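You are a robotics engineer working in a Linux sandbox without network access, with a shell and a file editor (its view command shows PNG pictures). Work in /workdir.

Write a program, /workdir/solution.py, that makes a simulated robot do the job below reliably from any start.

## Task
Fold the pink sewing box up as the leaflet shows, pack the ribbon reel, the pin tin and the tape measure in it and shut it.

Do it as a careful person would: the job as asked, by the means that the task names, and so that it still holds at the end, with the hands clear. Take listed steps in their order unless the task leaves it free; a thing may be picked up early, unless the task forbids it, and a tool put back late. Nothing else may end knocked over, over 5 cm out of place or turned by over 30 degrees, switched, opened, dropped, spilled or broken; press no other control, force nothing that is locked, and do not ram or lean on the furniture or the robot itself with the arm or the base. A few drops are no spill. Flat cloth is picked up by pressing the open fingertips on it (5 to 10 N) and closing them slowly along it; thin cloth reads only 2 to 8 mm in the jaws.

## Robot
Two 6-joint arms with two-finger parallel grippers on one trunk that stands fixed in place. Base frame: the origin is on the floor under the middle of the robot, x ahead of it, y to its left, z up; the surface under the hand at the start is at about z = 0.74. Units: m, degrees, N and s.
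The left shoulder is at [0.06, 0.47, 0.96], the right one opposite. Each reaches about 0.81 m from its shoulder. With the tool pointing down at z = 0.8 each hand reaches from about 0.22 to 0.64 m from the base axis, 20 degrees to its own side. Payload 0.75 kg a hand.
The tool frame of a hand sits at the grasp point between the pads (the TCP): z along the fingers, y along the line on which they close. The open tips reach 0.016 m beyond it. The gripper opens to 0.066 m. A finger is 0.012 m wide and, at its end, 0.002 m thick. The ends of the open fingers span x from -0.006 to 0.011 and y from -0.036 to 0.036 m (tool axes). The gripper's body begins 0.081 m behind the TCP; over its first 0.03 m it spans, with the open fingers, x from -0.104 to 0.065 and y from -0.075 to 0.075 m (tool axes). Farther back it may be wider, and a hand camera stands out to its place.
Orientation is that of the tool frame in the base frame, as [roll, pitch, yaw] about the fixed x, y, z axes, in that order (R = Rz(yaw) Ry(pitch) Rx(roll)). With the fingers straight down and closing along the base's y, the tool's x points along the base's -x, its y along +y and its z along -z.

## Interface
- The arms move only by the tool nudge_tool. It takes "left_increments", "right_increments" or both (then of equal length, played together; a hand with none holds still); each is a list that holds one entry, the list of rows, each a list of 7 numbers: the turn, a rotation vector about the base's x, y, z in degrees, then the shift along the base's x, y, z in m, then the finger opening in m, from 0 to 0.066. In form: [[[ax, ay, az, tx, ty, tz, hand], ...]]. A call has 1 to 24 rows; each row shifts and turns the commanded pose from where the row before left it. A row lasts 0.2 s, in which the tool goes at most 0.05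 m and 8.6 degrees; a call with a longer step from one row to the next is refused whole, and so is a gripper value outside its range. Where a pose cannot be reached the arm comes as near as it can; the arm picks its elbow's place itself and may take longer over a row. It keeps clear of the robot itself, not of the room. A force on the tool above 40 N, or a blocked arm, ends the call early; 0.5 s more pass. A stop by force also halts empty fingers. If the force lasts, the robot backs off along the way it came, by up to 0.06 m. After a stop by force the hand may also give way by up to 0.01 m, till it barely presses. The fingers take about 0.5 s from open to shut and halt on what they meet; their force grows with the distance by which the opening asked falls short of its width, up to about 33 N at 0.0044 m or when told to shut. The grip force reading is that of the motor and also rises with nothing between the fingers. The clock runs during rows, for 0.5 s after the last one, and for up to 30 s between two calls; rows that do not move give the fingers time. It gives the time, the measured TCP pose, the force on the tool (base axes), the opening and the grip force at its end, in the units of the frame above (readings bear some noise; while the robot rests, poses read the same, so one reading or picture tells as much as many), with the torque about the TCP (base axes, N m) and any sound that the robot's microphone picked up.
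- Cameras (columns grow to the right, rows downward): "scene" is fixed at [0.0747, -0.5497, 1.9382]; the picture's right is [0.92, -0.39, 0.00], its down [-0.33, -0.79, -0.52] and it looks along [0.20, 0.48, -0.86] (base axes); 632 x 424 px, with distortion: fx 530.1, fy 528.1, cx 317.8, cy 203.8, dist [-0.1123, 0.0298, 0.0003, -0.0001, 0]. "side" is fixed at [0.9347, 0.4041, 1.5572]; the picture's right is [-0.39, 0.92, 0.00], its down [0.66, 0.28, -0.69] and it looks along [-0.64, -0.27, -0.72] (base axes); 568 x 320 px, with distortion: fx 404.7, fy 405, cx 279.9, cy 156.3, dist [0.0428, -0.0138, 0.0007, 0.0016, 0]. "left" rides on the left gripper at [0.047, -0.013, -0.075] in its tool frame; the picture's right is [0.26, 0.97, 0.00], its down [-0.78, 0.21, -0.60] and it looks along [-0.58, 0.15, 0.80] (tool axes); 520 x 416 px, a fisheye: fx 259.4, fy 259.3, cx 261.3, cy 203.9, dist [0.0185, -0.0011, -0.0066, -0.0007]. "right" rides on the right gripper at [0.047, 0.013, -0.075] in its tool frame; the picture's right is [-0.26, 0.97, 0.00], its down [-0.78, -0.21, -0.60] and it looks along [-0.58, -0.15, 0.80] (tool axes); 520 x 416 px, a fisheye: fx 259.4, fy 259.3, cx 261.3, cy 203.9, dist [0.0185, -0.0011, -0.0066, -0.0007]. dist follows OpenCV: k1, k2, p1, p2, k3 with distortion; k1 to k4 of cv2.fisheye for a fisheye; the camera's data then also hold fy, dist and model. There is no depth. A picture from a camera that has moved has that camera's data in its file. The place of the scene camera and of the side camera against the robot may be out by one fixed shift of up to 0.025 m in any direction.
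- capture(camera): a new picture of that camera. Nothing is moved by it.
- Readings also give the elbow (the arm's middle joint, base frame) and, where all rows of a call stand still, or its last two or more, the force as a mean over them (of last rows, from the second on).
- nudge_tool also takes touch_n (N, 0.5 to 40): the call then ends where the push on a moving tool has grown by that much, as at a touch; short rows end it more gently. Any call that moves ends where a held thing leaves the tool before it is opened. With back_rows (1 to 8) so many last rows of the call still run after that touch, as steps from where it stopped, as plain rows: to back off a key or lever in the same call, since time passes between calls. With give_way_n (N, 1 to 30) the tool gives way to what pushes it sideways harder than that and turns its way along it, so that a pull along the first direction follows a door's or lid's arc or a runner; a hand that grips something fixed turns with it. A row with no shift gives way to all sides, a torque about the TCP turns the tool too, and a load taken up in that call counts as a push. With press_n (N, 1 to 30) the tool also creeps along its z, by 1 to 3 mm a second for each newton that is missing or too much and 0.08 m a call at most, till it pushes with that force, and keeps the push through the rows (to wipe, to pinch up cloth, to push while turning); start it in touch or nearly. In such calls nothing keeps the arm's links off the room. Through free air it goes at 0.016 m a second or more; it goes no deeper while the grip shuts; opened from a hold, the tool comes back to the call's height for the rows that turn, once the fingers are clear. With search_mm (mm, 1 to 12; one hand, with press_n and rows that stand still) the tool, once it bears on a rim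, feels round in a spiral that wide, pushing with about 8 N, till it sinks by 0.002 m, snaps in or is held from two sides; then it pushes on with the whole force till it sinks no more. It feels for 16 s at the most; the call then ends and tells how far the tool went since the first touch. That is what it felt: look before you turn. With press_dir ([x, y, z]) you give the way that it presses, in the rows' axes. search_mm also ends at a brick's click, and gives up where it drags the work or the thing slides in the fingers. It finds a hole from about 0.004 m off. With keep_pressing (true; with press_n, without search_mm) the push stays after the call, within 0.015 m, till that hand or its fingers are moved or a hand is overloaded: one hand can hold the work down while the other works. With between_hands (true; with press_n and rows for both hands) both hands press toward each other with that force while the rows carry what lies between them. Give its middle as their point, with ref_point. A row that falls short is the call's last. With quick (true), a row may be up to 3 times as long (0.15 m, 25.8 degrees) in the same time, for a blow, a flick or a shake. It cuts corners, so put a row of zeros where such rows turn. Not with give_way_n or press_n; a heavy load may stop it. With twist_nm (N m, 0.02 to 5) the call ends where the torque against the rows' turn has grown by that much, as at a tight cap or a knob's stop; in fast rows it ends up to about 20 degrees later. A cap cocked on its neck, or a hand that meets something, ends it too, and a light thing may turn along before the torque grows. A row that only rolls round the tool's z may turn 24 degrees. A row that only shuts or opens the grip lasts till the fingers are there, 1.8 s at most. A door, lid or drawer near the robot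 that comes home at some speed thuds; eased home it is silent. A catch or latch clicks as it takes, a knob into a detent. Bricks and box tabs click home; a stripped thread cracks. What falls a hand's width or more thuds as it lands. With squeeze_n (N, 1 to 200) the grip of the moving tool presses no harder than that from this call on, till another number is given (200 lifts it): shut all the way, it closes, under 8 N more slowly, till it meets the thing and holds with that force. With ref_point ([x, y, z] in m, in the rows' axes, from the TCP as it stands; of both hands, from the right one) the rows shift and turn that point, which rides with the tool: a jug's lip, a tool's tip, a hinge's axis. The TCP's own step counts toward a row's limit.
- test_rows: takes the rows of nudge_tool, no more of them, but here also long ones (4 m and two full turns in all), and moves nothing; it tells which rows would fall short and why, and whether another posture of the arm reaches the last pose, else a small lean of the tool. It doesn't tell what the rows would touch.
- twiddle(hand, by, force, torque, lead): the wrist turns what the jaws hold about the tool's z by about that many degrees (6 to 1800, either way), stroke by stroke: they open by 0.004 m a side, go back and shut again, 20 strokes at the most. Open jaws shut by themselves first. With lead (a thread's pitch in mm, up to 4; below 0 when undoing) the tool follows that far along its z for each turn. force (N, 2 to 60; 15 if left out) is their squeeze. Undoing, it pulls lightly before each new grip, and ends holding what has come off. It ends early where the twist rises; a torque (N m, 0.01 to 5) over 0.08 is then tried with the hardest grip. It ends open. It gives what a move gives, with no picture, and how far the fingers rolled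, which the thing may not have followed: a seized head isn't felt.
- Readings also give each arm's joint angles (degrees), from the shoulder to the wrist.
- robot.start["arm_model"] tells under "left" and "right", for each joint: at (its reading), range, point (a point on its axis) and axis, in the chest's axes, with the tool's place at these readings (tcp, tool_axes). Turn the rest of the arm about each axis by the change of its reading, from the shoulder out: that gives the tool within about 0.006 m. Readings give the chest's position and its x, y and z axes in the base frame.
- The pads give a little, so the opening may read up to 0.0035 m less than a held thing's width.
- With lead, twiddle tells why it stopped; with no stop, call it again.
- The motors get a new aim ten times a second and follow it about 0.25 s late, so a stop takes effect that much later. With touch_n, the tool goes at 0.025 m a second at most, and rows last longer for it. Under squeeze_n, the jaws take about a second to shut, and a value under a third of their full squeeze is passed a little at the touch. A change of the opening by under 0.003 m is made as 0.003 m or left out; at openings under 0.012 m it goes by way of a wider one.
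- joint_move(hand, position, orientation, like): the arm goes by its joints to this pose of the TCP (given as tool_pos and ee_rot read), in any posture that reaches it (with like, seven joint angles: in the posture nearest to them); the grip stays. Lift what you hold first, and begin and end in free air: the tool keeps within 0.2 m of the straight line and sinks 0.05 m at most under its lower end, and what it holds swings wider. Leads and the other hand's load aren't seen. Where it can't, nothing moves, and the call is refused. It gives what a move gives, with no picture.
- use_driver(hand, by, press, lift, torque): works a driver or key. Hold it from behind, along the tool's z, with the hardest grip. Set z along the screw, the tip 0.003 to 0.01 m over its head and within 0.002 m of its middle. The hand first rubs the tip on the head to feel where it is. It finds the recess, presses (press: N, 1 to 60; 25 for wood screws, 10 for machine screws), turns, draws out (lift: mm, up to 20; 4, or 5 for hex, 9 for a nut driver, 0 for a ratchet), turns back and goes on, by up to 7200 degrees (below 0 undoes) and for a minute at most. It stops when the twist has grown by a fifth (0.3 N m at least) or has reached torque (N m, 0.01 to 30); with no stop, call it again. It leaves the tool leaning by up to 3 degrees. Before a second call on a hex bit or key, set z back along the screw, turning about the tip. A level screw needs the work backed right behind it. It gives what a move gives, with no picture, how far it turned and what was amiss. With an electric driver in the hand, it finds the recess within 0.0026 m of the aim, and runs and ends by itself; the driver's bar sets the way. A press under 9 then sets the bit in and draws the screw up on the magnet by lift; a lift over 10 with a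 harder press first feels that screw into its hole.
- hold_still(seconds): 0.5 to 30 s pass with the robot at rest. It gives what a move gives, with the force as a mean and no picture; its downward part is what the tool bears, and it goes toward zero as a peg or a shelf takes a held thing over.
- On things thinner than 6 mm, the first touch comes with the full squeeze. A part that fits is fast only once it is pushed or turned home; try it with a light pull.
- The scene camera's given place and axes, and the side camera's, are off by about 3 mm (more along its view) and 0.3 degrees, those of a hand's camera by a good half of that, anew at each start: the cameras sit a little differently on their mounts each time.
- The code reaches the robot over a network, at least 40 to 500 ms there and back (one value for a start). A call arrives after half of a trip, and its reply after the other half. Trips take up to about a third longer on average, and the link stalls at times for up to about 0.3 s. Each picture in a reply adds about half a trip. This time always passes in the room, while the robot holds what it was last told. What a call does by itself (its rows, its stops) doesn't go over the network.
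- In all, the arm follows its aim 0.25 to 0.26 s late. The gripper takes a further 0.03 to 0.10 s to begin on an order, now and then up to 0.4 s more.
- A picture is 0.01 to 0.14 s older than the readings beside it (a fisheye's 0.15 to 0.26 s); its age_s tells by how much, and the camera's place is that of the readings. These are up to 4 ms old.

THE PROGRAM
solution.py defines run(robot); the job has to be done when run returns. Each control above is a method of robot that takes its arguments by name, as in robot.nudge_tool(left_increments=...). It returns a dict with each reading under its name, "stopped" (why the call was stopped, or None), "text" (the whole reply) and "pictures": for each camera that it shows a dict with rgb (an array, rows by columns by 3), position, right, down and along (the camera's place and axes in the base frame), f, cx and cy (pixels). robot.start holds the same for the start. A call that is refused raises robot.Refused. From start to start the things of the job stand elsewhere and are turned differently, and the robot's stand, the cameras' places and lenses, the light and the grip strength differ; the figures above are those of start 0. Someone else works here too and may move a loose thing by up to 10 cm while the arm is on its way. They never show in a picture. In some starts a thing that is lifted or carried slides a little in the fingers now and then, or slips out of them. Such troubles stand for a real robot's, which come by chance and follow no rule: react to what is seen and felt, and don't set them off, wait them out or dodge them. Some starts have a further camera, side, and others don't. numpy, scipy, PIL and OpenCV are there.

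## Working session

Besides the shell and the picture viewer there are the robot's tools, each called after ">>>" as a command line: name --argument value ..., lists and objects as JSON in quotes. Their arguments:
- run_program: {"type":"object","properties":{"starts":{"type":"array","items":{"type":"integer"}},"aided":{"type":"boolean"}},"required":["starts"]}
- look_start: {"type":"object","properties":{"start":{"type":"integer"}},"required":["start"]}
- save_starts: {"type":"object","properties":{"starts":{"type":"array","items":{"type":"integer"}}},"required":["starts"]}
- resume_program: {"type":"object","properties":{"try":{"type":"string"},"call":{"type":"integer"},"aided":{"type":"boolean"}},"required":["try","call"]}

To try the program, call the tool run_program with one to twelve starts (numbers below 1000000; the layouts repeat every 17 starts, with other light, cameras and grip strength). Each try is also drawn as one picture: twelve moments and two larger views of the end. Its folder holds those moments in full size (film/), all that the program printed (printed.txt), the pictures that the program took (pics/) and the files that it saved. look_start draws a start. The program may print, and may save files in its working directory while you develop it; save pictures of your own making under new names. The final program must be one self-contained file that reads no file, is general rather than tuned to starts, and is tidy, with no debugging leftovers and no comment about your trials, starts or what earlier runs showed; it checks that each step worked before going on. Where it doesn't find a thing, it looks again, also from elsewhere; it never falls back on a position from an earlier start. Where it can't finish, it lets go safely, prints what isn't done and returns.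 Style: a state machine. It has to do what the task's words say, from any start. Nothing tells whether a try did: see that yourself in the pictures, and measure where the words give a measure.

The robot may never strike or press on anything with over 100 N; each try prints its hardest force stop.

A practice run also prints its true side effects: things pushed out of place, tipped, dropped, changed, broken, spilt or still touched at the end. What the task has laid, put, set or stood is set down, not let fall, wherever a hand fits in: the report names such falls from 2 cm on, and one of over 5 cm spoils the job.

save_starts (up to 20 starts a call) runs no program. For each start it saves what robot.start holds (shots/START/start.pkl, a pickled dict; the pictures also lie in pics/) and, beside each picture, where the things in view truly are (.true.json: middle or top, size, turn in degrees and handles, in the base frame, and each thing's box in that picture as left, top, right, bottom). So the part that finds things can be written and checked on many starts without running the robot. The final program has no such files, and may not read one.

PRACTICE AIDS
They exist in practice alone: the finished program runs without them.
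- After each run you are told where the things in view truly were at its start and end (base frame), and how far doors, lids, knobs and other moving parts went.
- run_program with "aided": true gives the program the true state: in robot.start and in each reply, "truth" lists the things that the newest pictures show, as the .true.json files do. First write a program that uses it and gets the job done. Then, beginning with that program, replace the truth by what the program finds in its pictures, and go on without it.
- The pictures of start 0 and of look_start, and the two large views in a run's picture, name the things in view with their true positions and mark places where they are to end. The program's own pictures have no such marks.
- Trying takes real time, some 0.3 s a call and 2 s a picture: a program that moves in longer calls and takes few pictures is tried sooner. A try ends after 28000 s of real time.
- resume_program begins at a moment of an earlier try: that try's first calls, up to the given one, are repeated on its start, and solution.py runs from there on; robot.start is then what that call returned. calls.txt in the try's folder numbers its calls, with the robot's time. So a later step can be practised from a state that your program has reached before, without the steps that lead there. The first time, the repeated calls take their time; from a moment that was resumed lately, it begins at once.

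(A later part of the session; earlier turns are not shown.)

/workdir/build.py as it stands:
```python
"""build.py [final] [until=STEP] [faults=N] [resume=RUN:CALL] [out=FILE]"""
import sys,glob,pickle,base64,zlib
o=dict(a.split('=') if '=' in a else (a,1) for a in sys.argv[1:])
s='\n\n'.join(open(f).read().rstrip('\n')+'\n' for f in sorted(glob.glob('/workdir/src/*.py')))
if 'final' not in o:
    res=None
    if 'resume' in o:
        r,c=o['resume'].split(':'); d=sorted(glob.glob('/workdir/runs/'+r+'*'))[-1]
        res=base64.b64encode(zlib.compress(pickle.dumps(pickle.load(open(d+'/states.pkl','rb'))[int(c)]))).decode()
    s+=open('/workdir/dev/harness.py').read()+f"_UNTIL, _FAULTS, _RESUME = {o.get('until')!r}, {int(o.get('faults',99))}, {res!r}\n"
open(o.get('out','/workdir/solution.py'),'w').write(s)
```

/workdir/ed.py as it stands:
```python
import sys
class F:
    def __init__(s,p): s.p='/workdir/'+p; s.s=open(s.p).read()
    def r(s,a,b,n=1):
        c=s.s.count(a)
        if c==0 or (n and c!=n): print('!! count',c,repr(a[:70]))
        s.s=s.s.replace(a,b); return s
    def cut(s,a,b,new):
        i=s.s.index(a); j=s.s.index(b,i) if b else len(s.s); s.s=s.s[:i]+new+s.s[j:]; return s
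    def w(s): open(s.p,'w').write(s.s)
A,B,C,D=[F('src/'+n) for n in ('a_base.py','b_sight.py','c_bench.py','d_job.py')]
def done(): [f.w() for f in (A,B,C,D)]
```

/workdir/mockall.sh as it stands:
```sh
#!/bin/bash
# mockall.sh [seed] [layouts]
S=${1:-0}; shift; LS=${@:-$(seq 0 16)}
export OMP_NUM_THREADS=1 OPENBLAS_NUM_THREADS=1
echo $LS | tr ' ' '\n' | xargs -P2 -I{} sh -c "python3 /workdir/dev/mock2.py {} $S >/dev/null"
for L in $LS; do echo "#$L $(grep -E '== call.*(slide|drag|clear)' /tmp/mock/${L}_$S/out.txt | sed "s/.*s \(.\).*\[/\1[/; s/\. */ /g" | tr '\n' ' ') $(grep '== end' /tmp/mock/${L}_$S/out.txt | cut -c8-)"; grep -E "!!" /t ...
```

```bash
cd /workdir && cat > _e.py <<'EOF'
from ed import *
D.r("""and ('wrap',) not in self.done:""", """and not self.latched:""")
D.r("""    if ('wrap',) not in job.done:""", """    if not job.latched:""")
D.r("""    if ('wrap',) in job.done:""", """    if job.latched:""")
done()
EOF
python3 _e.py; grep -n "wrap\|latched" dev/harness.py dev/mock*.py | head; python3 build.py faults=3 && ./mockall.sh 2>&1 | cut -c1-200 | tail -22
```

```text
dev/harness.py:9:_STEPS = 'calibrate survey slide crease side ears square kink front knee wrap drag clear back wing flap pack shut recover'.split()
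dev/harness.py:75:def _wrap(cls, name, after):
dev/harness.py:84:_wrap(Bench, 'measure', _measured)
dev/harness.py:85:_wrap(Bench, 'glance', lambda s, r, first, before, cpu, *a, **k: _D.mock or _P('  glance v%d' % first, (s.box.place - before.place) * [1e3, 1e3, 1], 'vs truth', '' if _tbox() is None else (s.box.place - _tbox().place) * [1e3, 1e3, 1]))
dev/harness.py:86:_wrap(Cameras, 'sight', lambda s, r, first, before, cpu, hand, *a: _P('  sight v%d' % first, hand, len(s.sightings), 'discord %.1f' % s.discord, np.degrees(s.errors[hand][:6]), _bs(r, _tbox())))
 WARN arrive<shut {'box right': 2}
#9 s[375 125 10 ] s[367 135 3 ] s[395 50 14 1]  call 254 756s cpu 6 (355 49 -3.0)
 WARN arrive<ears {'leaflet right': 9}
 WARN ears {'leaflet right': 12}
 WARN arrive<shut {'box right': 2}
#10 s[453 125 10 ] s[413 125 10 ] s[453 125 10 ] s[385 135 3 ] s[400 50 15 ]  call 258 755s cpu 6 (453 109 -3.0)
 WARN arrive<shut {'box right': 2}
#11 s[459 125 10 ] s[419 125 10 ] s[459 125 10 ] s[385 135 3 ] s[400 70 15 ]  call 260 766s cpu 5 (459 173 -8.0)
 WARN arrive<shut {'box right': 2}
#12 s[446 125 10 ] s[406 125 10 ] s[446 125 10 ] s[385 135 3 ] s[400 50 15 ]  call 258 755s cpu 5 (446 192 -2.0)
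 WARN arrive<shut {'box right': 2}
#13 s[375 125 10 ] s[362 135 3 ] s[390 50 13 1]  call 253 753s cpu 6 (350 156 28.0)
 WARN arrive<shut {'box right': 2}
#14 s[478 135 10 ] s[438 130 10 ] s[478 135 10 ] s[385 145 3 ] s[400 65 15 ]  call 258 760s cpu 5 (478 197 -1.0)
 WARN arrive<shut {'box right': 2}
#15 s[404 125 10 ] s[375 125 10 ] s[404 125 10 ] s[385 135 3 ] s[400 50 15 ]  call 258 761s cpu 5 (404 82 -2.0)
 WARN arrive<shut {'box right': 3}
#16 d[ 434 -243 -123 ] s[500 125 10 ] s[460 125 10 ] s[500 125 10 ] s[400 135 3 ] s[420 60 15 ] c[420 130 15 ] d[ 434 -118 -123 ]  call 276 813s cpu 6 (500 267 -9.0)
 WARN arrive<shut {'box right': 2}
 WARN arrive<clear {'box right': 2}
 WARN clear {'notion right': -7}
 WARN travel<look<clear {'box right': 4}
```

>>> run_program --starts '[51,53,54,55,59,60,61,62,63,64,65,67]' --aided true

```text
start 51: the program ran to its end; ended at 930 s after 546 calls; force stops 0; side effects: none; picture: runs/050_start51/film.png
truly, at the start (base frame, m): pink sewing box middle [0.34, 0.191, 0.741], turned 9.0 degrees; ribbon reel middle [0.507, -0.129, 0.753], turned -59.0 degrees; pink sewing box inside top [0.339, 0.193, 0.743], turned 9.0 degrees; pin tin middle [0.443, -0.184, 0.753], turned -45.0 degrees; tape measure middle [0.381, -0.241, 0.753], turned -39.0 degrees; pink sewing box front wall middle [0.359, 0.071, 0.741], turned to -0.0 degrees (shut 90.0, open 0.0); pink sewing box left side middle [0.225, 0.173, 0.741], turned to 0.0 degrees (shut 90.0, open 0.0); pink sewing box wall top middle [0.363, 0.044, 0.741], turned to -0.0 degrees (shut 90.0, open 0.0); pink sewing box left front ear middle [0.244, 0.052, 0.741], turned to -0.0 degrees (shut 90.0, open 0.0); notions tray middle [0.443, -0.184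, 0.744], turned -49.0 degrees; pink sewing box inner wall middle [0.367, 0.017, 0.741], turned to 0.0 degrees (shut 90.0, open 0.0); pink sewing box right side middle [0.454, 0.209, 0.741], turned to 0.0 degrees (shut 90.0, open 0.0); pink sewing box back wall middle [0.321, 0.311, 0.741], turned to -0.0 degrees (shut 90.0, open 0.0); pink sewing box right front ear middle [0.473, 0.088, 0.741], turned to -0.0 degrees (shut 90.0, open 0.0); pink sewing box left back ear middle [0.206, 0.292, 0.741], turned to 0.0 degrees (shut 90.0, open 0.0); pink sewing box right back ear middle [0.435, 0.328, 0.741], turned to 0.0 degrees (shut 90.0, open 0.0)
truly, at the end (base frame, m): pink sewing box inside top [0.374, 0.067, 0.743], turned 7.0 degrees; notions tray middle [0.443, -0.18, 0.744], turned -48.0 degrees; pink sewing box lid middle [0.374, 0.07, 0.787], turned to 91.7 degrees (shut 90.0, open 0.0); pink sewing box wall top middle [0.385, -0.028, 0.791], turned to 81.9 degrees (shut 90.0, open 0.0); pink sewing box left lid wing middle [0.287, 0.057, 0.768], turned to 87.9 degrees (shut 90.0, open 0.0); pink sewing box left side middle [0.283, 0.054, 0.766], turned to 89.5 degrees (shut 90.0, open 0.0); pink sewing box front wall middle [0.386, -0.031, 0.766], turned to 89.5 degrees (shut 90.0, open 0.0); pink sewing box left back ear middle [0.299, 0.149, 0.766], turned to 91.2 degrees (shut 90.0, open 0.0); pink sewing box inner wall middle [0.385, -0.024, 0.767], turned to 97.1 degrees (shut 90.0, open 0.0); pink sewing box back wall middle [0.363, 0.161, 0.766], turned to 90.4 degrees (shut 90.0, open 0.0); pink sewing box right lid wing middle [0.461, 0.077, 0.768], turned to 87.9 degrees (shut 90.0, open 0.0); pink sewing box right side middle [0.465, 0.076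, 0.766], turned to 89.5 degrees (shut 90.0, open 0.0); red test lead middle [0.724, -0.191, 0.758]; yellow test lead middle [0.728, -0.169, 0.753]; blue test lead middle [0.733, -0.21, 0.754]; black test lead middle [0.737, -0.271, 0.758]
truly, parts that move: pink sewing box front wall turns from 90 (shut) to 0 (open) degrees: -0 at the start, -0 to 90.6 on the way, 89.5 at the end; pink sewing box left side turns from 90 (shut) to 0 (open) degrees: 0 at the start, 0 to 145.4 on the way, 89.5 at the end; pink sewing box wall top turns from 90 (shut) to 0 (open) degrees: -0 at the start, -0 to 98.7 on the way, 81.9 at the end; pink sewing box left front ear turns from 90 (shut) to 0 (open) degrees: -0 at the start, -25.7 to 147.5 on the way, 89.6 at the end; pink sewing box inner wall turns from 90 (shut) to 0 (open) degrees: 0 at the start, 0 to 109.7 on the way, 97.1 at the end; pink sewing box right side turns from 90 (shut) to 0 (open) degrees: 0 at the start, 0 to 146.5 on the way, 89.5 at the end; pink sewing box back wall turns from 90 (shut) to 0 (open) degrees: -0 at the start, -2.4 to 90.6 on the way, 90.4 at the end; pink sewing box right front ear turns from 90 (shut) to 0 (open) degrees: -0 at the start, -27.9 to 141.2 on the way, 89.6 at the end
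The box is folded, packed and shut.

start 53: the program ran to its end; ended at 1078 s after 622 calls; force stops 1, the hardest at 40 N; side effects: none; picture: runs/050_start53/film.png
truly, at the start (base frame, m): pink sewing box middle [0.386, 0.127, 0.741], turned -16.0 degrees; ribbon reel middle [0.514, -0.287, 0.753], turned -111.0 degrees; pink sewing box inside top [0.387, 0.129, 0.743], turned -16.0 degrees; pin tin middle [0.431, -0.271, 0.753], turned -97.0 degrees; tape measure middle [0.347, -0.258, 0.753], turned -91.0 degrees; pink sewing box front wall middle [0.352, 0.011, 0.741], turned to -0.0 degrees (shut 90.0, open 0.0); pink sewing box wall top middle [0.344, -0.016, 0.741], turned to -0.0 degrees (shut 90.0, open 0.0); pink sewing box left side middle [0.275, 0.16, 0.741], turned to 0.0 degrees (shut 90.0, open 0.0); pink sewing box left front ear middle [0.24, 0.042, 0.741], turned to -0.0 degrees (shut 90.0, open 0.0); pink sewing box inner wall middle [0.336, -0.042, 0.741], turned to 0.0 degrees (shut 90.0, open 0.0); pink sewing box right side middle [0.498, 0.094, 0.741], turned to 0.0 degrees (shut 90.0, open 0.0); pink sewing box right front ear middle [0.463, -0.023, 0.741], turned to -0.0 degrees (shut 90.0, open 0.0); pink sewing box back wall middle [0.42, 0.243, 0.741], turned to -0.0 degrees (shut 90.0, open 0.0); pink sewing box left back ear middle [0.309, 0.276, 0.741], turned to 0.0 degrees (shut 90.0, open 0.0); notions tray middle [0.431, -0.271, 0.744], turned -101.0 degrees; pink sewing box right back ear middle [0.531, 0.21, 0.741], turned to 0.0 degrees (shut 90.0, open 0.0)
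truly, at the end (base frame, m): pink sewing box inside top [0.397, 0.061, 0.743], turned 12.0 degrees; notions tray middle [0.43, -0.271, 0.744], turned -101.0 degrees; pink sewing box lid middle [0.397, 0.064, 0.787], turned to 91.7 degrees (shut 90.0, open 0.0); pink sewing box left lid wing middle [0.311, 0.043, 0.768], turned to 87.9 degrees (shut 90.0, open 0.0); pink sewing box left side middle [0.308, 0.041, 0.766], turned to 89.4 degrees (shut 90.0, open 0.0); pink sewing box wall top middle [0.417, -0.032, 0.791], turned to 85.6 degrees (shut 90.0, open 0.0); pink sewing box back wall middle [0.378, 0.154, 0.766], turned to 90.4 degrees (shut 90.0, open 0.0); pink sewing box inner wall middle [0.416, -0.028, 0.767], turned to 93.6 degrees (shut 90.0, open 0.0); pink sewing box lid flap middle [0.415, -0.025, 0.764], turned to 88.7 degrees (shut 90.0, open 0.0); pink sewing box front wall middle [0.417, -0.035, 0.766], turned to 89.4 degrees (shut 90.0, open 0.0); pink sewing box right side middle [0.487, 0.078, 0.766], turned to 89.4 degrees (shut 90.0, open 0.0); sewing box leaflet middle [0.736, 0.111, 0.873], turned -87.0 degrees; red test lead middle [0.77, -0.29, 0.758]
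truly, parts that move: pink sewing box front wall turns from 90 (shut) to 0 (open) degrees: -0 at the start, -0 to 90.5 on the way, 89.4 at the end; pink sewing box wall top turns from 90 (shut) to 0 (open) degrees: -0 at the start, -0 to 97.8 on the way, 85.6 at the end; pink sewing box left side turns from 90 (shut) to 0 (open) degrees: 0 at the start, 0 to 140.7 on the way, 89.4 at the end; pink sewing box left front ear turns from 90 (shut) to 0 (open) degrees: -0 at the start, -12.8 to 147.6 on the way, 89.6 at the end; pink sewing box inner wall turns from 90 (shut) to 0 (open) degrees: 0 at the start, 0 to 109.3 on the way, 93.6 at the end; pink sewing box right side turns from 90 (shut) to 0 (open) degrees: 0 at the start, 0 to 146.5 on the way, 89.4 at the end; pink sewing box right front ear turns from 90 (shut) to 0 (open) degrees: -0 at the start, -27.9 to 139.3 on the way, 89.6 at the end; pink sewing box back wall turns from 90 (shut) to 0 (open) degrees: -0 at the start, -2.3 to 90.5 on the way, 90.4 at the end
survey: not found: tray
wrap: stopped in row 1 (left hand): the force on the tool passed its limit at 40 N (the readings are from after the stop); the commanded pose is now the measured one
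pack: the tape measure is not in its place
The box is folded, packed and shut.

start 54: the program ran to its end; ended at 890 s after 522 calls; force stops 0; side effects: none; picture: runs/050_start54/film.png
truly, at the start (base frame, m): pink sewing box middle [0.462, 0.097, 0.741], turned 13.0 degrees; ribbon reel middle [0.493, -0.229, 0.753], turned -60.0 degrees; pink sewing box inside top [0.461, 0.099, 0.743], turned 13.0 degrees; pin tin middle [0.428, -0.283, 0.753], turned -46.0 degrees; tape measure middle [0.365, -0.339, 0.753], turned -40.0 degrees; notions tray middle [0.428, -0.283, 0.744], turned -50.0 degrees; pink sewing box left side middle [0.348, 0.071, 0.741], turned to 0.0 degrees (shut 90.0, open 0.0); pink sewing box left front ear middle [0.375, -0.048, 0.741], turned to -0.0 degrees (shut 90.0, open 0.0); pink sewing box left back ear middle [0.322, 0.189, 0.741], turned to 0.0 degrees (shut 90.0, open 0.0); pink sewing box inner wall middle [0.501, -0.075, 0.741], turned to 0.0 degrees (shut 90.0, open 0.0); pink sewing box wall top middle [0.495, -0.049, 0.741], turned to -0.0 degrees (shut 90.0, open 0.0); pink sewing box front wall middle [0.488, -0.021, 0.741], turned to -0.0 degrees (shut 90.0, open 0.0); pink sewing box back wall middle [0.435, 0.215, 0.741], turned to -0.0 degrees (shut 90.0, open 0.0); pink sewing box left lid wing middle [0.305, 0.308, 0.741], turned to 0.0 degrees (shut 90.0, open 0.0); pink sewing box right side middle [0.575, 0.122, 0.741], turned to 0.0 degrees (shut 90.0, open 0.0); pink sewing box lid middle [0.41, 0.328, 0.741], turned to 0.0 degrees (shut 90.0, open 0.0)
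truly, at the end (base frame, m): pink sewing box inside top [0.392, 0.051, 0.743], turned 12.0 degrees; notions tray middle [0.428, -0.283, 0.744], turned -50.0 degrees; pink sewing box lid middle [0.391, 0.056, 0.787], turned to 93.9 degrees (shut 90.0, open 0.0); pink sewing box left lid wing middle [0.306, 0.036, 0.768], turned to 87.9 degrees (shut 90.0, open 0.0); pink sewing box left side middle [0.303, 0.031, 0.766], turned to 89.9 degrees (shut 90.0, open 0.0); pink sewing box wall top middle [0.411, -0.042, 0.791], turned to 83.3 degrees (shut 90.0, open 0.0); pink sewing box back wall middle [0.373, 0.145, 0.766], turned to 88.1 degrees (shut 90.0, open 0.0); pink sewing box inner wall middle [0.411, -0.038, 0.767], turned to 95.8 degrees (shut 90.0, open 0.0); pink sewing box lid flap middle [0.41, -0.034, 0.764], turned to 85.9 degrees (shut 90.0, open 0.0); pink sewing box front wall middle [0.412, -0.045, 0.766], turned to 89.5 degrees (shut 90.0, open 0.0); pink sewing box right lid wing middle [0.478, 0.071, 0.768], turned to 87.9 degrees (shut 90.0, open 0.0); pink sewing box right side middle [0.482, 0.068, 0.766], turned to 89.8 degrees (shut 90.0, open 0.0)
truly, parts that move: pink sewing box left side turns from 90 (shut) to 0 (open) degrees: 0 at the start, 0 to 146.6 on the way, 89.9 at the end; pink sewing box left front ear turns from 90 (shut) to 0 (open) degrees: -0 at the start, -27.9 to 139.9 on the way, 89.6 at the end; pink sewing box left back ear turns from 90 (shut) to 0 (open) degrees: 0 at the start, -27.9 to 151.2 on the way, 89.5 at the end; pink sewing box inner wall turns from 90 (shut) to 0 (open) degrees: 0 at the start, 0 to 107.6 on the way, 95.8 at the end; pink sewing box wall top turns from 90 (shut) to 0 (open) degrees: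 -0 at the start, -0 to 98.7 on the way, 83.3 at the end; pink sewing box front wall turns from 90 (shut) to 0 (open) degrees: -0 at the start, -0 to 90.5 on the way, 89.5 at the end; pink sewing box back wall turns from 90 (shut) to 0 (open) degrees: -0 at the start, -2.3 to 90.5 on the way, 88.1 at the end; pink sewing box left lid wing turns from 90 (shut) to 0 (open) degrees: 0 at the start, 0 to 148.1 on the way, 87.9 at the end
The box is folded, packed and shut.

start 55: the program ran to its end; ended at 129 s after 89 calls; force stops 0; side effects: none; picture: runs/050_start55/film.png
truly, at the start (base frame, m): pink sewing box middle [0.326, 0.126, 0.741], turned 20.0 degrees; ribbon reel middle [0.433, -0.242, 0.753], turned -54.0 degrees; pink sewing box inside top [0.326, 0.128, 0.743], turned 20.0 degrees; pin tin middle [0.373, -0.303, 0.753], turned -40.0 degrees; tape measure middle [0.316, -0.365, 0.753], turned -34.0 degrees; pink sewing box front wall middle [0.368, 0.012, 0.741], turned to -0.0 degrees (shut 90.0, open 0.0); pink sewing box wall top middle [0.378, -0.014, 0.741], turned to -0.0 degrees (shut 90.0, open 0.0); pink sewing box inner wall middle [0.387, -0.04, 0.741], turned to 0.0 degrees (shut 90.0, open 0.0); pink sewing box left front ear middle [0.259, -0.029, 0.741], turned to -0.0 degrees (shut 90.0, open 0.0); pink sewing box right front ear middle [0.477, 0.051, 0.741], turned to -0.0 degrees (shut 90.0, open 0.0); pink sewing box left side middle [0.217, 0.086, 0.741], turned to 0.0 degrees (shut 90.0, open 0.0); pink sewing box right side middle [0.436, 0.166, 0.741], turned to 0.0 degrees (shut 90.0, open 0.0); pink sewing box back wall middle [0.285, 0.24, 0.741], turned to -0.0 degrees (shut 90.0, open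 0.0); notions tray middle [0.373, -0.303, 0.744], turned -44.0 degrees; sewing box leaflet middle [0.663, 0.067, 0.873], turned -80.0 degrees; pink sewing box left back ear middle [0.176, 0.2, 0.741], turned to 0.0 degrees (shut 90.0, open 0.0)
truly, at the end (base frame, m): pink sewing box middle [0.326, 0.126, 0.741], turned 20.0 degrees; ribbon reel middle [0.433, -0.242, 0.753], turned -54.0 degrees; pink sewing box inside top [0.326, 0.128, 0.743], turned 20.0 degrees; pin tin middle [0.373, -0.303, 0.753], turned -40.0 degrees; tape measure middle [0.316, -0.365, 0.753], turned -34.0 degrees; notions tray middle [0.373, -0.303, 0.744], turned -44.0 degrees; pink sewing box inner wall middle [0.387, -0.04, 0.741], turned to 0.0 degrees (shut 90.0, open 0.0); pink sewing box wall top middle [0.378, -0.014, 0.741], turned to -0.0 degrees (shut 90.0, open 0.0); pink sewing box left side middle [0.217, 0.086, 0.741], turned to 0.0 degrees (shut 90.0, open 0.0); pink sewing box left front ear middle [0.259, -0.029, 0.741], turned to -0.0 degrees (shut 90.0, open 0.0); pink sewing box front wall middle [0.368, 0.012, 0.741], turned to -0.0 degrees (shut 90.0, open 0.0); pink sewing box back wall middle [0.285, 0.24, 0.741], turned to -0.0 degrees (shut 90.0, open 0.0); pink sewing box left back ear middle [0.176, 0.2, 0.741], turned to 0.0 degrees (shut 90.0, open 0.0); pink sewing box right side middle [0.436, 0.166, 0.741], turned to 0.0 degrees (shut 90.0, open 0.0); pink sewing box right front ear middle [0.477, 0.051, 0.741], turned to -0.0 degrees (shut 90.0, open 0.0); pink sewing box right back ear middle [0.394, 0.279, 0.741], turned to 0.0 degrees (shut 90.0, open 0.0)
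truly, parts that move: pink sewing box front wall turns from 90 (shut) to 0 (open) degrees: -0 at the start, -0 to -0 on the way, -0 at the end; pink sewing box wall top turns from 90 (shut) to 0 (open) degrees: -0 at the start, -0 to -0 on the way, -0 at the end; pink sewing box inner wall turns from 90 (shut) to 0 (open) degrees: 0 at the start, 0 to 0 on the way, 0 at the end; pink sewing box left front ear turns from 90 (shut) to 0 (open) degrees: -0 at the start, -0 to -0 on the way, -0 at the end; pink sewing box right front ear turns from 90 (shut) to 0 (open) degrees: -0 at the start, -0 to -0 on the way, -0 at the end; pink sewing box left side turns from 90 (shut) to 0 (open) degrees: 0 at the start, 0 to 0 on the way, 0 at the end; pink sewing box right side turns from 90 (shut) to 0 (open) degrees: 0 at the start, 0 to 0 on the way, 0 at the end; pink sewing box back wall turns from 90 (shut) to 0 (open) degrees: -0 at the start, -0 to -0 on the way, -0 at the end
survey: not found: pin tin
survey: not found: pin tin
survey: not found: pin tin
survey: not found: tray

start 59: the program ran to its end; ended at 830 s after 485 calls; force stops 0; side effects: none; picture: runs/050_start59/film.png
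truly, at the start (base frame, m): pink sewing box middle [0.355, 0.109, 0.741], turned 9.0 degrees; ribbon reel middle [0.409, -0.383, 0.753], turned -167.0 degrees; pink sewing box inside top [0.355, 0.111, 0.743], turned 9.0 degrees; pin tin middle [0.376, -0.305, 0.753], turned -153.0 degrees; tape measure middle [0.341, -0.228, 0.753], turned -147.0 degrees; notions tray middle [0.376, -0.305, 0.744], turned -157.0 degrees; pink sewing box front wall middle [0.373, -0.011, 0.741], turned to -0.0 degrees (shut 90.0, open 0.0); pink sewing box wall top middle [0.377, -0.038, 0.741], turned to -0.0 degrees (shut 90.0, open 0.0); pink sewing box inner wall middle [0.382, -0.065, 0.741], turned to 0.0 degrees (shut 90.0, open 0.0); pink sewing box left side middle [0.24, 0.091, 0.741], turned to 0.0 degrees (shut 90.0, open 0.0); pink sewing box left front ear middle [0.259, -0.03, 0.741], turned to -0.0 degrees (shut 90.0, open 0.0); pink sewing box right side middle [0.47, 0.127, 0.741], turned to 0.0 degrees (shut 90.0, open 0.0); pink sewing box right front ear middle [0.488, 0.006, 0.741], turned to -0.0 degrees (shut 90.0, open 0.0); pink sewing box back wall middle [0.336, 0.229, 0.741], turned to -0.0 degrees (shut 90.0, open 0.0); pink sewing box left back ear middle [0.222, 0.211, 0.741], turned to 0.0 degrees (shut 90.0, open 0.0); pink sewing box right back ear middle [0.451, 0.246, 0.741], turned to 0.0 degrees (shut 90.0, open 0.0)
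truly, at the end (base frame, m): pink sewing box inside top [0.395, 0.05, 0.743], turned 12.0 degrees; notions tray middle [0.376, -0.305, 0.744], turned -157.0 degrees; pink sewing box lid middle [0.395, 0.053, 0.787], turned to 91.8 degrees (shut 90.0, open 0.0); pink sewing box left lid wing middle [0.309, 0.032, 0.768], turned to 87.9 degrees (shut 90.0, open 0.0); pink sewing box left side middle [0.306, 0.029, 0.766], turned to 89.4 degrees (shut 90.0, open 0.0); pink sewing box wall top middle [0.415, -0.044, 0.791], turned to 82.0 degrees (shut 90.0, open 0.0); pink sewing box back wall middle [0.376, 0.142, 0.766], turned to 90.3 degrees (shut 90.0, open 0.0); pink sewing box inner wall middle [0.414, -0.04, 0.767], turned to 97.1 degrees (shut 90.0, open 0.0); pink sewing box lid flap middle [0.413, -0.036, 0.764], turned to 88.6 degrees (shut 90.0, open 0.0); pink sewing box front wall middle [0.416, -0.047, 0.766], turned to 89.5 degrees (shut 90.0, open 0.0); pink sewing box right lid wing middle [0.481, 0.068, 0.768], turned to 87.9 degrees (shut 90.0, open 0.0); pink sewing box right side middle [0.486, 0.067, 0.766], turned to 89.5 degrees (shut 90.0, open 0.0); red test lead middle [0.719, -0.316, 0.758]; yellow test lead middle [0.727, -0.296, 0.753]; blue test lead middle [0.725, -0.337, 0.754]; black test lead middle [0.719, -0.398, 0.758]
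truly, parts that move: pink sewing box front wall turns from 90 (shut) to 0 (open) degrees: -0 at the start, -0.1 to 90.5 on the way, 89.5 at the end; pink sewing box wall top turns from 90 (shut) to 0 (open) degrees: -0 at the start, -0 to 99.2 on the way, 82 at the end; pink sewing box inner wall turns from 90 (shut) to 0 (open) degrees: 0 at the start, 0 to 109.3 on the way, 97.1 at the end; pink sewing box left side turns from 90 (shut) to 0 (open) degrees: 0 at the start, 0 to 144.7 on the way, 89.4 at the end; pink sewing box left front ear turns from 90 (shut) to 0 (open) degrees: -0 at the start, -23.9 to 145.3 on the way, 89.6 at the end; pink sewing box right side turns from 90 (shut) to 0 (open) degrees: 0 at the start, 0 to 145.9 on the way, 89.5 at the end; pink sewing box right front ear turns from 90 (shut) to 0 (open) degrees: -0 at the start, -27.3 to 136.5 on the way, 89.6 at the end; pink sewing box back wall turns from 90 (shut) to 0 (open) degrees: -0 at the start, -2.3 to 90.5 on the way, 90.3 at the end
The box is folded, packed and shut.

start 60: the program ran to its end; ended at 1029 s after 526 calls; force stops 0; side effects: none; picture: runs/050_start60/film.png
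truly, at the start (base frame, m): pink sewing box middle [0.355, 0.049, 0.741], turned -3.0 degrees; ribbon reel middle [0.357, -0.297, 0.753], turned 53.0 degrees; pink sewing box inside top [0.355, 0.051, 0.743], turned -3.0 degrees; pin tin middle [0.432, -0.336, 0.753], turned 67.0 degrees; tape measure middle [0.509, -0.373, 0.753], turned 73.0 degrees; notions tray middle [0.432, -0.336, 0.744], turned 63.0 degrees; pink sewing box left side middle [0.239, 0.055, 0.741], turned to 0.0 degrees (shut 90.0, open 0.0); pink sewing box left front ear middle [0.232, -0.067, 0.741], turned to -0.0 degrees (shut 90.0, open 0.0); pink sewing box front wall middle [0.348, -0.072, 0.741], turned to -0.0 degrees (shut 90.0, open 0.0); pink sewing box left back ear middle [0.245, 0.176, 0.741], turned to 0.0 degrees (shut 90.0, open 0.0); pink sewing box back wall middle [0.361, 0.17, 0.741], turned to -0.0 degrees (shut 90.0, open 0.0); pink sewing box wall top middle [0.347, -0.1, 0.741], turned to -0.0 degrees (shut 90.0, open 0.0); black test lead middle [0.725, -0.393, 0.758]; red test lead middle [0.719, -0.311, 0.758]; pink sewing box inner wall middle [0.346, -0.127, 0.741], turned to 0.0 degrees (shut 90.0, open 0.0); blue test lead middle [0.726, -0.332, 0.754]
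truly, at the end (base frame, m): pink sewing box inside top [0.398, 0.049, 0.743], turned 9.0 degrees; pink sewing box left lid wing middle [0.293, 0.032, 0.789], turned to -4.1 degrees (shut 90.0, open 0.0); pink sewing box lid middle [0.398, 0.052, 0.788], turned to 91.4 degrees (shut 90.0, open 0.0); notions tray middle [0.432, -0.336, 0.744], turned 63.0 degrees; pink sewing box wall top middle [0.413, -0.045, 0.791], turned to 82.2 degrees (shut 90.0, open 0.0); pink sewing box left back ear middle [0.294, 0.099, 0.767], turned to 161.7 degrees (shut 90.0, open 0.0); pink sewing box left side middle [0.297, 0.032, 0.763], turned to 61.7 degrees (shut 90.0, open 0.0); pink sewing box back wall middle [0.383, 0.143, 0.766], turned to 90.4 degrees (shut 90.0, open 0.0); pink sewing box inner wall middle [0.413, -0.041, 0.767], turned to 96.9 degrees (shut 90.0, open 0.0); pink sewing box left front ear middle [0.312, -0.09, 0.761], turned to -7.9 degrees (shut 90.0, open 0.0); pink sewing box front wall middle [0.414, -0.048, 0.766], turned to 89.4 degrees (shut 90.0, open 0.0); pink sewing box right side middle [0.489, 0.062, 0.766], turned to 90.0 degrees (shut 90.0, open 0.0); sewing box leaflet middle [0.679, 0.11, 0.873], turned -106.0 degrees; red test lead middle [0.719, -0.311, 0.758]; yellow test lead middle [0.725, -0.291, 0.753]; blue test lead middle [0.726, -0.332, 0.754]
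truly, parts that move: pink sewing box left side turns from 90 (shut) to 0 (open) degrees: 0 at the start, 0 to 143.4 on the way, 61.7 at the end; pink sewing box left front ear turns from 90 (shut) to 0 (open) degrees: -0 at the start, -20.5 to -0 on the way, -7.9 at the end; pink sewing box front wall turns from 90 (shut) to 0 (open) degrees: -0 at the start, -0 to 90.4 on the way, 89.4 at the end; pink sewing box left back ear turns from 90 (shut) to 0 (open) degrees: 0 at the start, -20.5 to 161.7 on the way, 161.7 at the end; pink sewing box back wall turns from 90 (shut) to 0 (open) degrees: -0 at the start, -2.3 to 91 on the way, 90.4 at the end; pink sewing box wall top turns from 90 (shut) to 0 (open) degrees: -0 at the start, -0 to 109.8 on the way, 82.2 at the end; pink sewing box inner wall turns from 90 (shut) to 0 (open) degrees: 0 at the start, -1.4 to 109.7 on the way, 96.9 at the end; pink sewing box lid turns from 90 (shut) to 0 (open) degrees: 0 at the start, -1.1 to 91.4 on the way, 91.4 at the end
wrap: the inner wall did not turn over
The box is folded, packed and shut.

start 61: the program ran to its end; ended at 937 s after 528 calls; force stops 0; side effects: none; picture: runs/050_start61/film.png
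truly, at the start (base frame, m): pink sewing box middle [0.453, 0.109, 0.741], turned -3.0 degrees; ribbon reel middle [0.462, -0.217, 0.753], turned 75.0 degrees; pink sewing box inside top [0.453, 0.11, 0.743], turned -3.0 degrees; pin tin middle [0.546, -0.224, 0.753], turned 89.0 degrees; tape measure middle [0.631, -0.23, 0.753], turned 95.0 degrees; pink sewing box left side middle [0.337, 0.115, 0.741], turned to 0.0 degrees (shut 90.0, open 0.0); pink sewing box left front ear middle [0.33, -0.007, 0.741], turned to -0.0 degrees (shut 90.0, open 0.0); pink sewing box left back ear middle [0.343, 0.236, 0.741], turned to 0.0 degrees (shut 90.0, open 0.0); pink sewing box front wall middle [0.446, -0.012, 0.741], turned to -0.0 degrees (shut 90.0, open 0.0); pink sewing box back wall middle [0.459, 0.23, 0.741], turned to -0.0 degrees (shut 90.0, open 0.0); pink sewing box wall top middle [0.445, -0.04, 0.741], turned to -0.0 degrees (shut 90.0, open 0.0); pink sewing box inner wall middle [0.443, -0.068, 0.741], turned to 0.0 degrees (shut 90.0, open 0.0); notions tray middle [0.546, -0.224, 0.744], turned 85.0 degrees; pink sewing box right side middle [0.569, 0.102, 0.741], turned to 0.0 degrees (shut 90.0, open 0.0); pink sewing box left lid wing middle [0.36, 0.355, 0.741], turned to 0.0 degrees (shut 90.0, open 0.0); pink sewing box right front ear middle [0.562, -0.02, 0.741], turned to -0.0 degrees (shut 90.0, open 0.0)
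truly, at the end (base frame, m): pink sewing box inside top [0.412, 0.049, 0.743], turned 14.0 degrees; pink sewing box lid middle [0.411, 0.053, 0.787], turned to 92.4 degrees (shut 90.0, open 0.0); pink sewing box left lid wing middle [0.326, 0.029, 0.768], turned to 87.9 degrees (shut 90.0, open 0.0); pink sewing box left side middle [0.323, 0.026, 0.766], turned to 89.4 degrees (shut 90.0, open 0.0); pink sewing box wall top middle [0.434, -0.043, 0.791], turned to 79.8 degrees (shut 90.0, open 0.0); pink sewing box back wall middle [0.389, 0.141, 0.766], turned to 89.7 degrees (shut 90.0, open 0.0); notions tray middle [0.546, -0.224, 0.744], turned 85.0 degrees; pink sewing box inner wall middle [0.434, -0.04, 0.768], turned to 99.2 degrees (shut 90.0, open 0.0); pink sewing box front wall middle [0.435, -0.047, 0.766], turned to 89.5 degrees (shut 90.0, open 0.0); pink sewing box right side middle [0.501, 0.069, 0.766], turned to 89.6 degrees (shut 90.0, open 0.0)
truly, parts that move: pink sewing box left side turns from 90 (shut) to 0 (open) degrees: 0 at the start, 0 to 143.5 on the way, 89.4 at the end; pink sewing box left front ear turns from 90 (shut) to 0 (open) degrees: -0 at the start, -20.7 to 136.6 on the way, 89.6 at the end; pink sewing box left back ear turns from 90 (shut) to 0 (open) degrees: 0 at the start, -20.6 to 153.5 on the way, 89.6 at the end; pink sewing box front wall turns from 90 (shut) to 0 (open) degrees: -0 at the start, -0.1 to 90.5 on the way, 89.5 at the end; pink sewing box back wall turns from 90 (shut) to 0 (open) degrees: -0 at the start, -2.4 to 90.5 on the way, 89.7 at the end; pink sewing box wall top turns from 90 (shut) to 0 (open) degrees: -0 at the start, -0 to 96.9 on the way, 79.8 at the end; pink sewing box inner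 wall turns from 90 (shut) to 0 (open) degrees: 0 at the start, 0 to 109.3 on the way, 99.2 at the end; pink sewing box right side turns from 90 (shut) to 0 (open) degrees: 0 at the start, 0 to 146.7 on the way, 89.6 at the end
The box is folded, packed and shut.

start 62: the program ran to its end; ended at 899 s after 523 calls; force stops 0; side effects: none; picture: runs/050_start62/film.png
truly, at the start (base frame, m): pink sewing box middle [0.459, 0.173, 0.741], turned -8.0 degrees; ribbon reel middle [0.335, -0.174, 0.753], turned 77.0 degrees; pink sewing box inside top [0.46, 0.174, 0.743], turned -8.0 degrees; pin tin middle [0.419, -0.179, 0.753], turned 91.0 degrees; tape measure middle [0.504, -0.181, 0.753], turned 97.0 degrees; notions tray middle [0.419, -0.179, 0.744], turned 87.0 degrees; pink sewing box left front ear middle [0.328, 0.066, 0.741], turned to -0.0 degrees (shut 90.0, open 0.0); pink sewing box inner wall middle [0.436, -0.002, 0.741], turned to 0.0 degrees (shut 90.0, open 0.0); pink sewing box left side middle [0.344, 0.188, 0.741], turned to 0.0 degrees (shut 90.0, open 0.0); pink sewing box wall top middle [0.44, 0.025, 0.741], turned to -0.0 degrees (shut 90.0, open 0.0); pink sewing box front wall middle [0.444, 0.052, 0.741], turned to -0.0 degrees (shut 90.0, open 0.0); pink sewing box left back ear middle [0.36, 0.307, 0.741], turned to 0.0 degrees (shut 90.0, open 0.0); pink sewing box back wall middle [0.475, 0.293, 0.741], turned to -0.0 degrees (shut 90.0, open 0.0); pink sewing box right front ear middle [0.558, 0.036, 0.741], turned to -0.0 degrees (shut 90.0, open 0.0); pink sewing box right side middle [0.575, 0.157, 0.741], turned to 0.0 degrees (shut 90.0, open 0.0); pink sewing box right back ear middle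 [0.59, 0.277, 0.741], turned to 0.0 degrees (shut 90.0, open 0.0)
truly, at the end (base frame, m): pink sewing box middle [0.408, 0.074, 0.741], turned 11.0 degrees; pink sewing box inside top [0.407, 0.076, 0.743], turned 11.0 degrees; pink sewing box lid middle [0.407, 0.079, 0.787], turned to 92.2 degrees (shut 90.0, open 0.0); notions tray middle [0.418, -0.179, 0.744], turned 87.0 degrees; pink sewing box left lid wing middle [0.321, 0.06, 0.768], turned to 87.9 degrees (shut 90.0, open 0.0); pink sewing box left side middle [0.318, 0.057, 0.766], turned to 89.4 degrees (shut 90.0, open 0.0); pink sewing box wall top middle [0.426, -0.017, 0.791], turned to 80.9 degrees (shut 90.0, open 0.0); pink sewing box back wall middle [0.389, 0.169, 0.766], turned to 89.9 degrees (shut 90.0, open 0.0); pink sewing box inner wall middle [0.425, -0.014, 0.767], turned to 98.1 degrees (shut 90.0, open 0.0); pink sewing box front wall middle [0.426, -0.02, 0.766], turned to 89.5 degrees (shut 90.0, open 0.0); pink sewing box right side middle [0.498, 0.092, 0.766], turned to 89.4 degrees (shut 90.0, open 0.0)
truly, parts that move: pink sewing box left front ear turns from 90 (shut) to 0 (open) degrees: -0 at the start, -17.9 to 149.5 on the way, 89.6 at the end; pink sewing box inner wall turns from 90 (shut) to 0 (open) degrees: 0 at the start, 0 to 109.2 on the way, 98.1 at the end; pink sewing box left side turns from 90 (shut) to 0 (open) degrees: 0 at the start, 0 to 142.7 on the way, 89.4 at the end; pink sewing box wall top turns from 90 (shut) to 0 (open) degrees: -0 at the start, -0 to 98.5 on the way, 80.9 at the end; pink sewing box front wall turns from 90 (shut) to 0 (open) degrees: -0 at the start, -0.1 to 90.5 on the way, 89.5 at the end; pink sewing box left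 back ear turns from 90 (shut) to 0 (open) degrees: 0 at the start, -17.9 to 151.6 on the way, 89.6 at the end; pink sewing box back wall turns from 90 (shut) to 0 (open) degrees: -0 at the start, -2.3 to 90.5 on the way, 89.9 at the end; pink sewing box right front ear turns from 90 (shut) to 0 (open) degrees: -0 at the start, -20.9 to 137.9 on the way, 89.6 at the end
The box is folded, packed and shut.

start 63: the program ran to its end; ended at 1024 s after 529 calls; force stops 0; side effects: none; picture: runs/050_start63/film.png
truly, at the start (base frame, m): pink sewing box middle [0.446, 0.192, 0.741], turned -2.0 degrees; ribbon reel middle [0.426, -0.347, 0.753], turned -177.0 degrees; pink sewing box inside top [0.446, 0.194, 0.743], turned -2.0 degrees; pin tin middle [0.407, -0.264, 0.753], turned -163.0 degrees; tape measure middle [0.386, -0.183, 0.753], turned -157.0 degrees; notions tray middle [0.407, -0.264, 0.744], turned -167.0 degrees; pink sewing box left front ear middle [0.326, 0.074, 0.741], turned to -0.0 degrees (shut 90.0, open 0.0); pink sewing box left side middle [0.33, 0.196, 0.741], turned to 0.0 degrees (shut 90.0, open 0.0); pink sewing box front wall middle [0.442, 0.071, 0.741], turned to -0.0 degrees (shut 90.0, open 0.0); pink sewing box wall top middle [0.441, 0.043, 0.741], turned to -0.0 degrees (shut 90.0, open 0.0); pink sewing box inner wall middle [0.44, 0.016, 0.741], turned to 0.0 degrees (shut 90.0, open 0.0); pink sewing box left back ear middle [0.334, 0.317, 0.741], turned to 0.0 degrees (shut 90.0, open 0.0); pink sewing box back wall middle [0.45, 0.313, 0.741], turned to -0.0 degrees (shut 90.0, open 0.0); pink sewing box right front ear middle [0.558, 0.066, 0.741], turned to -0.0 degrees (shut 90.0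, open 0.0); pink sewing box right side middle [0.562, 0.189, 0.741], turned to 0.0 degrees (shut 90.0, open 0.0); pink sewing box right back ear middle [0.566, 0.309, 0.741], turned to 0.0 degrees (shut 90.0, open 0.0)
truly, at the end (base frame, m): pink sewing box inside top [0.404, 0.056, 0.743], turned 12.0 degrees; notions tray middle [0.407, -0.263, 0.744], turned -167.0 degrees; pink sewing box lid middle [0.404, 0.059, 0.787], turned to 92.5 degrees (shut 90.0, open 0.0); pink sewing box left lid wing middle [0.319, 0.038, 0.768], turned to 87.9 degrees (shut 90.0, open 0.0); pink sewing box left side middle [0.315, 0.034, 0.766], turned to 89.4 degrees (shut 90.0, open 0.0); pink sewing box wall top middle [0.425, -0.037, 0.791], turned to 81.7 degrees (shut 90.0, open 0.0); pink sewing box back wall middle [0.384, 0.149, 0.766], turned to 89.6 degrees (shut 90.0, open 0.0); pink sewing box inner wall middle [0.424, -0.034, 0.767], turned to 97.4 degrees (shut 90.0, open 0.0); pink sewing box front wall middle [0.426, -0.041, 0.766], turned to 89.5 degrees (shut 90.0, open 0.0); pink sewing box right side middle [0.494, 0.074, 0.766], turned to 89.4 degrees (shut 90.0, open 0.0)
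truly, parts that move: pink sewing box left front ear turns from 90 (shut) to 0 (open) degrees: -0 at the start, -23.3 to 141.9 on the way, 89.6 at the end; pink sewing box left side turns from 90 (shut) to 0 (open) degrees: 0 at the start, 0 to 144.4 on the way, 89.4 at the end; pink sewing box front wall turns from 90 (shut) to 0 (open) degrees: -0 at the start, -0.1 to 90.5 on the way, 89.5 at the end; pink sewing box wall top turns from 90 (shut) to 0 (open) degrees: -0 at the start, -0 to 98.8 on the way, 81.7 at the end; pink sewing box inner wall turns from 90 (shut) to 0 (open) degrees: 0 at the start, 0 to 110 on the way, 97.4 at the end; pink sewing box left back ear turns from 90 (shut) to 0 (open) degrees: 0 at the start, -23.3 to 151.4 on the way, 89.6 at the end; pink sewing box back wall turns from 90 (shut) to 0 (open) degrees: -0 at the start, -2.4 to 90.5 on the way, 89.6 at the end; pink sewing box right front ear turns from 90 (shut) to 0 (open) degrees: -0 at the start, -27 to 136.6 on the way, 89.6 at the end
The box is folded, packed and shut.

start 64: the program ran to its end; ended at 1019 s after 586 calls; force stops 0; side effects: none; picture: runs/050_start64/film.png
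truly, at the start (base frame, m): pink sewing box middle [0.35, 0.156, 0.741], turned 28.0 degrees; ribbon reel middle [0.476, -0.2, 0.753], turned -51.0 degrees; pink sewing box inside top [0.349, 0.158, 0.743], turned 28.0 degrees; pin tin middle [0.42, -0.264, 0.753], turned -37.0 degrees; tape measure middle [0.367, -0.33, 0.753], turned -31.0 degrees; pink sewing box front wall middle [0.407, 0.049, 0.741], turned to -0.0 degrees (shut 90.0, open 0.0); pink sewing box left side middle [0.247, 0.102, 0.741], turned to 0.0 degrees (shut 90.0, open 0.0); pink sewing box wall top middle [0.42, 0.025, 0.741], turned to -0.0 degrees (shut 90.0, open 0.0); pink sewing box left front ear middle [0.305, -0.006, 0.741], turned to -0.0 degrees (shut 90.0, open 0.0); pink sewing box inner wall middle [0.433, 0.0, 0.741], turned to 0.0 degrees (shut 90.0, open 0.0); pink sewing box right side middle [0.452, 0.211, 0.741], turned to 0.0 degrees (shut 90.0, open 0.0); pink sewing box back wall middle [0.293, 0.263, 0.741], turned to -0.0 degrees (shut 90.0, open 0.0); pink sewing box right front ear middle [0.51, 0.103, 0.741], turned to -0.0 degrees (shut 90.0, open 0.0); pink sewing box left back ear middle [0.191, 0.208, 0.741], turned to 0.0 degrees (shut 90.0, open 0.0); pink sewing box right back ear middle [0.395, 0.317, 0.741], turned to 0.0 degrees (shut 90.0, open 0.0); notions tray middle [0.42, -0.264, 0.744], turned -41.0 degrees
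truly, at the end (base frame, m): pink sewing box inside top [0.387, 0.056, 0.743], turned 9.0 degrees; notions tray middle [0.42, -0.264, 0.744], turned -41.0 degrees; pink sewing box lid middle [0.386, 0.062, 0.787], turned to 94.5 degrees (shut 90.0, open 0.0); pink sewing box left lid wing middle [0.3, 0.045, 0.768], turned to 87.9 degrees (shut 90.0, open 0.0); pink sewing box left side middle [0.297, 0.04, 0.766], turned to 89.7 degrees (shut 90.0, open 0.0); pink sewing box wall top middle [0.402, -0.038, 0.791], turned to 81.8 degrees (shut 90.0, open 0.0); pink sewing box back wall middle [0.371, 0.151, 0.766], turned to 87.5 degrees (shut 90.0, open 0.0); pink sewing box inner wall middle [0.401, -0.034, 0.767], turned to 97.3 degrees (shut 90.0, open 0.0); pink sewing box front wall middle [0.403, -0.041, 0.766], turned to 89.5 degrees (shut 90.0, open 0.0); pink sewing box right lid wing middle [0.473, 0.073, 0.768], turned to 87.9 degrees (shut 90.0, open 0.0); pink sewing box right side middle [0.477, 0.069, 0.766], turned to 89.8 degrees (shut 90.0, open 0.0); red test lead middle [0.733, -0.26, 0.758]; blue test lead middle [0.74, -0.28, 0.754]; yellow test lead middle [0.74, -0.239, 0.753]; black test lead middle [0.737, -0.341, 0.758]; sewing box leaflet middle [0.694, 0.181, 0.873], turned -102.0 degrees
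truly, parts that move: pink sewing box front wall turns from 90 (shut) to 0 (open) degrees: -0 at the start, -0.2 to 90.5 on the way, 89.5 at the end; pink sewing box left side turns from 90 (shut) to 0 (open) degrees: 0 at the start, 0 to 145.7 on the way, 89.7 at the end; pink sewing box wall top turns from 90 (shut) to 0 (open) degrees: -0 at the start, -0.5 to 97 on the way, 81.8 at the end; pink sewing box left front ear turns from 90 (shut) to 0 (open) degrees: -0 at the start, -26.7 to 142.8 on the way, 89.6 at the end; pink sewing box inner wall turns from 90 (shut) to 0 (open) degrees: 0 at the start, -0.3 to 109.8 on the way, 97.3 at the end; pink sewing box right side turns from 90 (shut) to 0 (open) degrees: 0 at the start, 0 to 145.5 on the way, 89.8 at the end; pink sewing box back wall turns from 90 (shut) to 0 (open) degrees: -0 at the start, -2.3 to 90.6 on the way, 87.5 at the end; pink sewing box right front ear turns from 90 (shut) to 0 (open) degrees: -0 at the start, -26.1 to 136.2 on the way, 89.6 at the end
The box is folded, packed and shut.

start 65: the program ran to its end; ended at 1072 s after 551 calls; force stops 0; side effects: none; picture: runs/050_start65/film.png
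truly, at the start (base frame, m): pink sewing box middle [0.478, 0.197, 0.741], turned -1.0 degrees; ribbon reel middle [0.31, -0.194, 0.753], turned 94.0 degrees; pink sewing box inside top [0.478, 0.198, 0.743], turned -1.0 degrees; pin tin middle [0.393, -0.173, 0.753], turned 108.0 degrees; tape measure middle [0.474, -0.15, 0.753], turned 114.0 degrees; pink sewing box left front ear middle [0.359, 0.077, 0.741], turned to -0.0 degrees (shut 90.0, open 0.0); pink sewing box left side middle [0.362, 0.199, 0.741], turned to 0.0 degrees (shut 90.0, open 0.0); pink sewing box front wall middle [0.475, 0.075, 0.741], turned to -0.0 degrees (shut 90.0, open 0.0); pink sewing box wall top middle [0.474, 0.047, 0.741], turned to -0.0 degrees (shut 90.0, open 0.0); pink sewing box inner wall middle [0.474, 0.02, 0.741], turned to 0.0 degrees (shut 90.0, open 0.0); notions tray middle [0.393, -0.173, 0.744], turned 104.0 degrees; pink sewing box left back ear middle [0.364, 0.32, 0.741], turned to 0.0 degrees (shut 90.0, open 0.0); pink sewing box right front ear middle [0.591, 0.072, 0.741], turned to -0.0 degrees (shut 90.0, open 0.0); pink sewing box back wall middle [0.48, 0.318, 0.741], turned to -0.0 degrees (shut 90.0, open 0.0); pink sewing box right side middle [0.594, 0.194, 0.741], turned to 0.0 degrees (shut 90.0, open 0.0); pink sewing box right back ear middle [0.596, 0.315, 0.741], turned to 0.0 degrees (shut 90.0, open 0.0)
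truly, at the end (base frame, m): pink sewing box middle [0.415, 0.065, 0.741], turned 14.0 degrees; ribbon reel middle [0.456, 0.054, 0.752], turned 92.0 degrees; pink sewing box inside top [0.414, 0.066, 0.743], turned 14.0 degrees; pin tin middle [0.396, -0.176, 0.753], turned 110.0 degrees; tape measure middle [0.476, -0.15, 0.753], turned 116.0 degrees; notions tray middle [0.396, -0.176, 0.744], turned 106.0 degrees; pink sewing box lid flap middle [0.351, 0.324, 0.91], turned to 68.3 degrees (shut 90.0, open 0.0); pink sewing box wall top middle [0.437, -0.026, 0.791], turned to 79.9 degrees (shut 90.0, open 0.0); pink sewing box front wall middle [0.438, -0.029, 0.766], turned to 89.5 degrees (shut 90.0, open 0.0); pink sewing box inner wall middle [0.436, -0.022, 0.768], turned to 99.1 degrees (shut 90.0, open 0.0); pink sewing box right lid wing middle [0.453, 0.275, 0.847], turned to 86.6 degrees (shut 90.0, open 0.0); pink sewing box lid middle [0.365, 0.264, 0.83], turned to 7.1 degrees (shut 90.0, open 0.0); pink sewing box left side middle [0.325, 0.042, 0.766], turned to 88.8 degrees (shut 90.0, open 0.0); pink sewing box left lid wing middle [0.282, 0.233, 0.847], turned to 86.5 degrees (shut 90.0, open 0.0); pink sewing box right side middle [0.504, 0.087, 0.766], turned to 88.8 degrees (shut 90.0, open 0.0); pink sewing box back wall middle [0.387, 0.178, 0.755], turned to 34.5 degrees (shut 90.0, open 0.0)
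truly, parts that move: pink sewing box left front ear turns from 90 (shut) to 0 (open) degrees: -0 at the start, -29.3 to 140.1 on the way, 89.6 at the end; pink sewing box left side turns from 90 (shut) to 0 (open) degrees: 0 at the start, 0 to 147 on the way, 88.8 at the end; pink sewing box front wall turns from 90 (shut) to 0 (open) degrees: -0 at the start, -0 to 90.5 on the way, 89.5 at the end; pink sewing box wall top turns from 90 (shut) to 0 (open) degrees: -0 at the start, -0 to 99.2 on the way, 79.9 at the end; pink sewing box inner wall turns from 90 (shut) to 0 (open) degrees: 0 at the start, 0 to 111.3 on the way, 99.1 at the end; pink sewing box left back ear turns from 90 (shut) to 0 (open) degrees: 0 at the start, -29.3 to 148.6 on the way, 88.6 at the end; pink sewing box right front ear turns from 90 (shut) to 0 (open) degrees: -0 at the start, -27.9 to 140.7 on the way, 89.7 at the end; pink sewing box back wall turns from 90 (shut) to 0 (open) degrees: -0 at the start, -2.2 to 90.5 on the way, 34.5 at the end
pack: the pin tin is not where it was
pack: the pin tin is not where it was
pack: the pin tin is not where it was
pack: the pin tin is not where it was

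start 67: the program ran to its end; ended at 1122 s after 620 calls; force stops 0; side effects: none; picture: runs/050_start67/film.png
truly, at the start (base frame, m): pink sewing box middle [0.5, 0.267, 0.741], turned -9.0 degrees; ribbon reel middle [0.505, -0.165, 0.753], turned -133.0 degrees; pink sewing box inside top [0.5, 0.268, 0.743], turned -9.0 degrees; pin tin middle [0.434, -0.118, 0.753], turned -119.0 degrees; tape measure middle [0.362, -0.074, 0.753], turned -113.0 degrees; pink sewing box left front ear middle [0.367, 0.163, 0.741], turned to -0.0 degrees (shut 90.0, open 0.0); pink sewing box left side middle [0.385, 0.284, 0.741], turned to 0.0 degrees (shut 90.0, open 0.0); notions tray middle [0.434, -0.118, 0.744], turned -123.0 degrees; pink sewing box front wall middle [0.482, 0.147, 0.741], turned to -0.0 degrees (shut 90.0, open 0.0); pink sewing box wall top middle [0.478, 0.119, 0.741], turned to -0.0 degrees (shut 90.0, open 0.0); pink sewing box inner wall middle [0.474, 0.092, 0.741], turned to 0.0 degrees (shut 90.0, open 0.0); pink sewing box left back ear middle [0.403, 0.403, 0.741], turned to 0.0 degrees (shut 90.0, open 0.0); pink sewing box right front ear middle [0.597, 0.128, 0.741], turned to -0.0 degrees (shut 90.0, open 0.0); pink sewing box back wall middle [0.518, 0.387, 0.741], turned to -0.0 degrees (shut 90.0, open 0.0); pink sewing box right side middle [0.615, 0.249, 0.741], turned to 0.0 degrees (shut 90.0, open 0.0); pink sewing box right back ear middle [0.633, 0.369, 0.741], turned to 0.0 degrees (shut 90.0, open 0.0)
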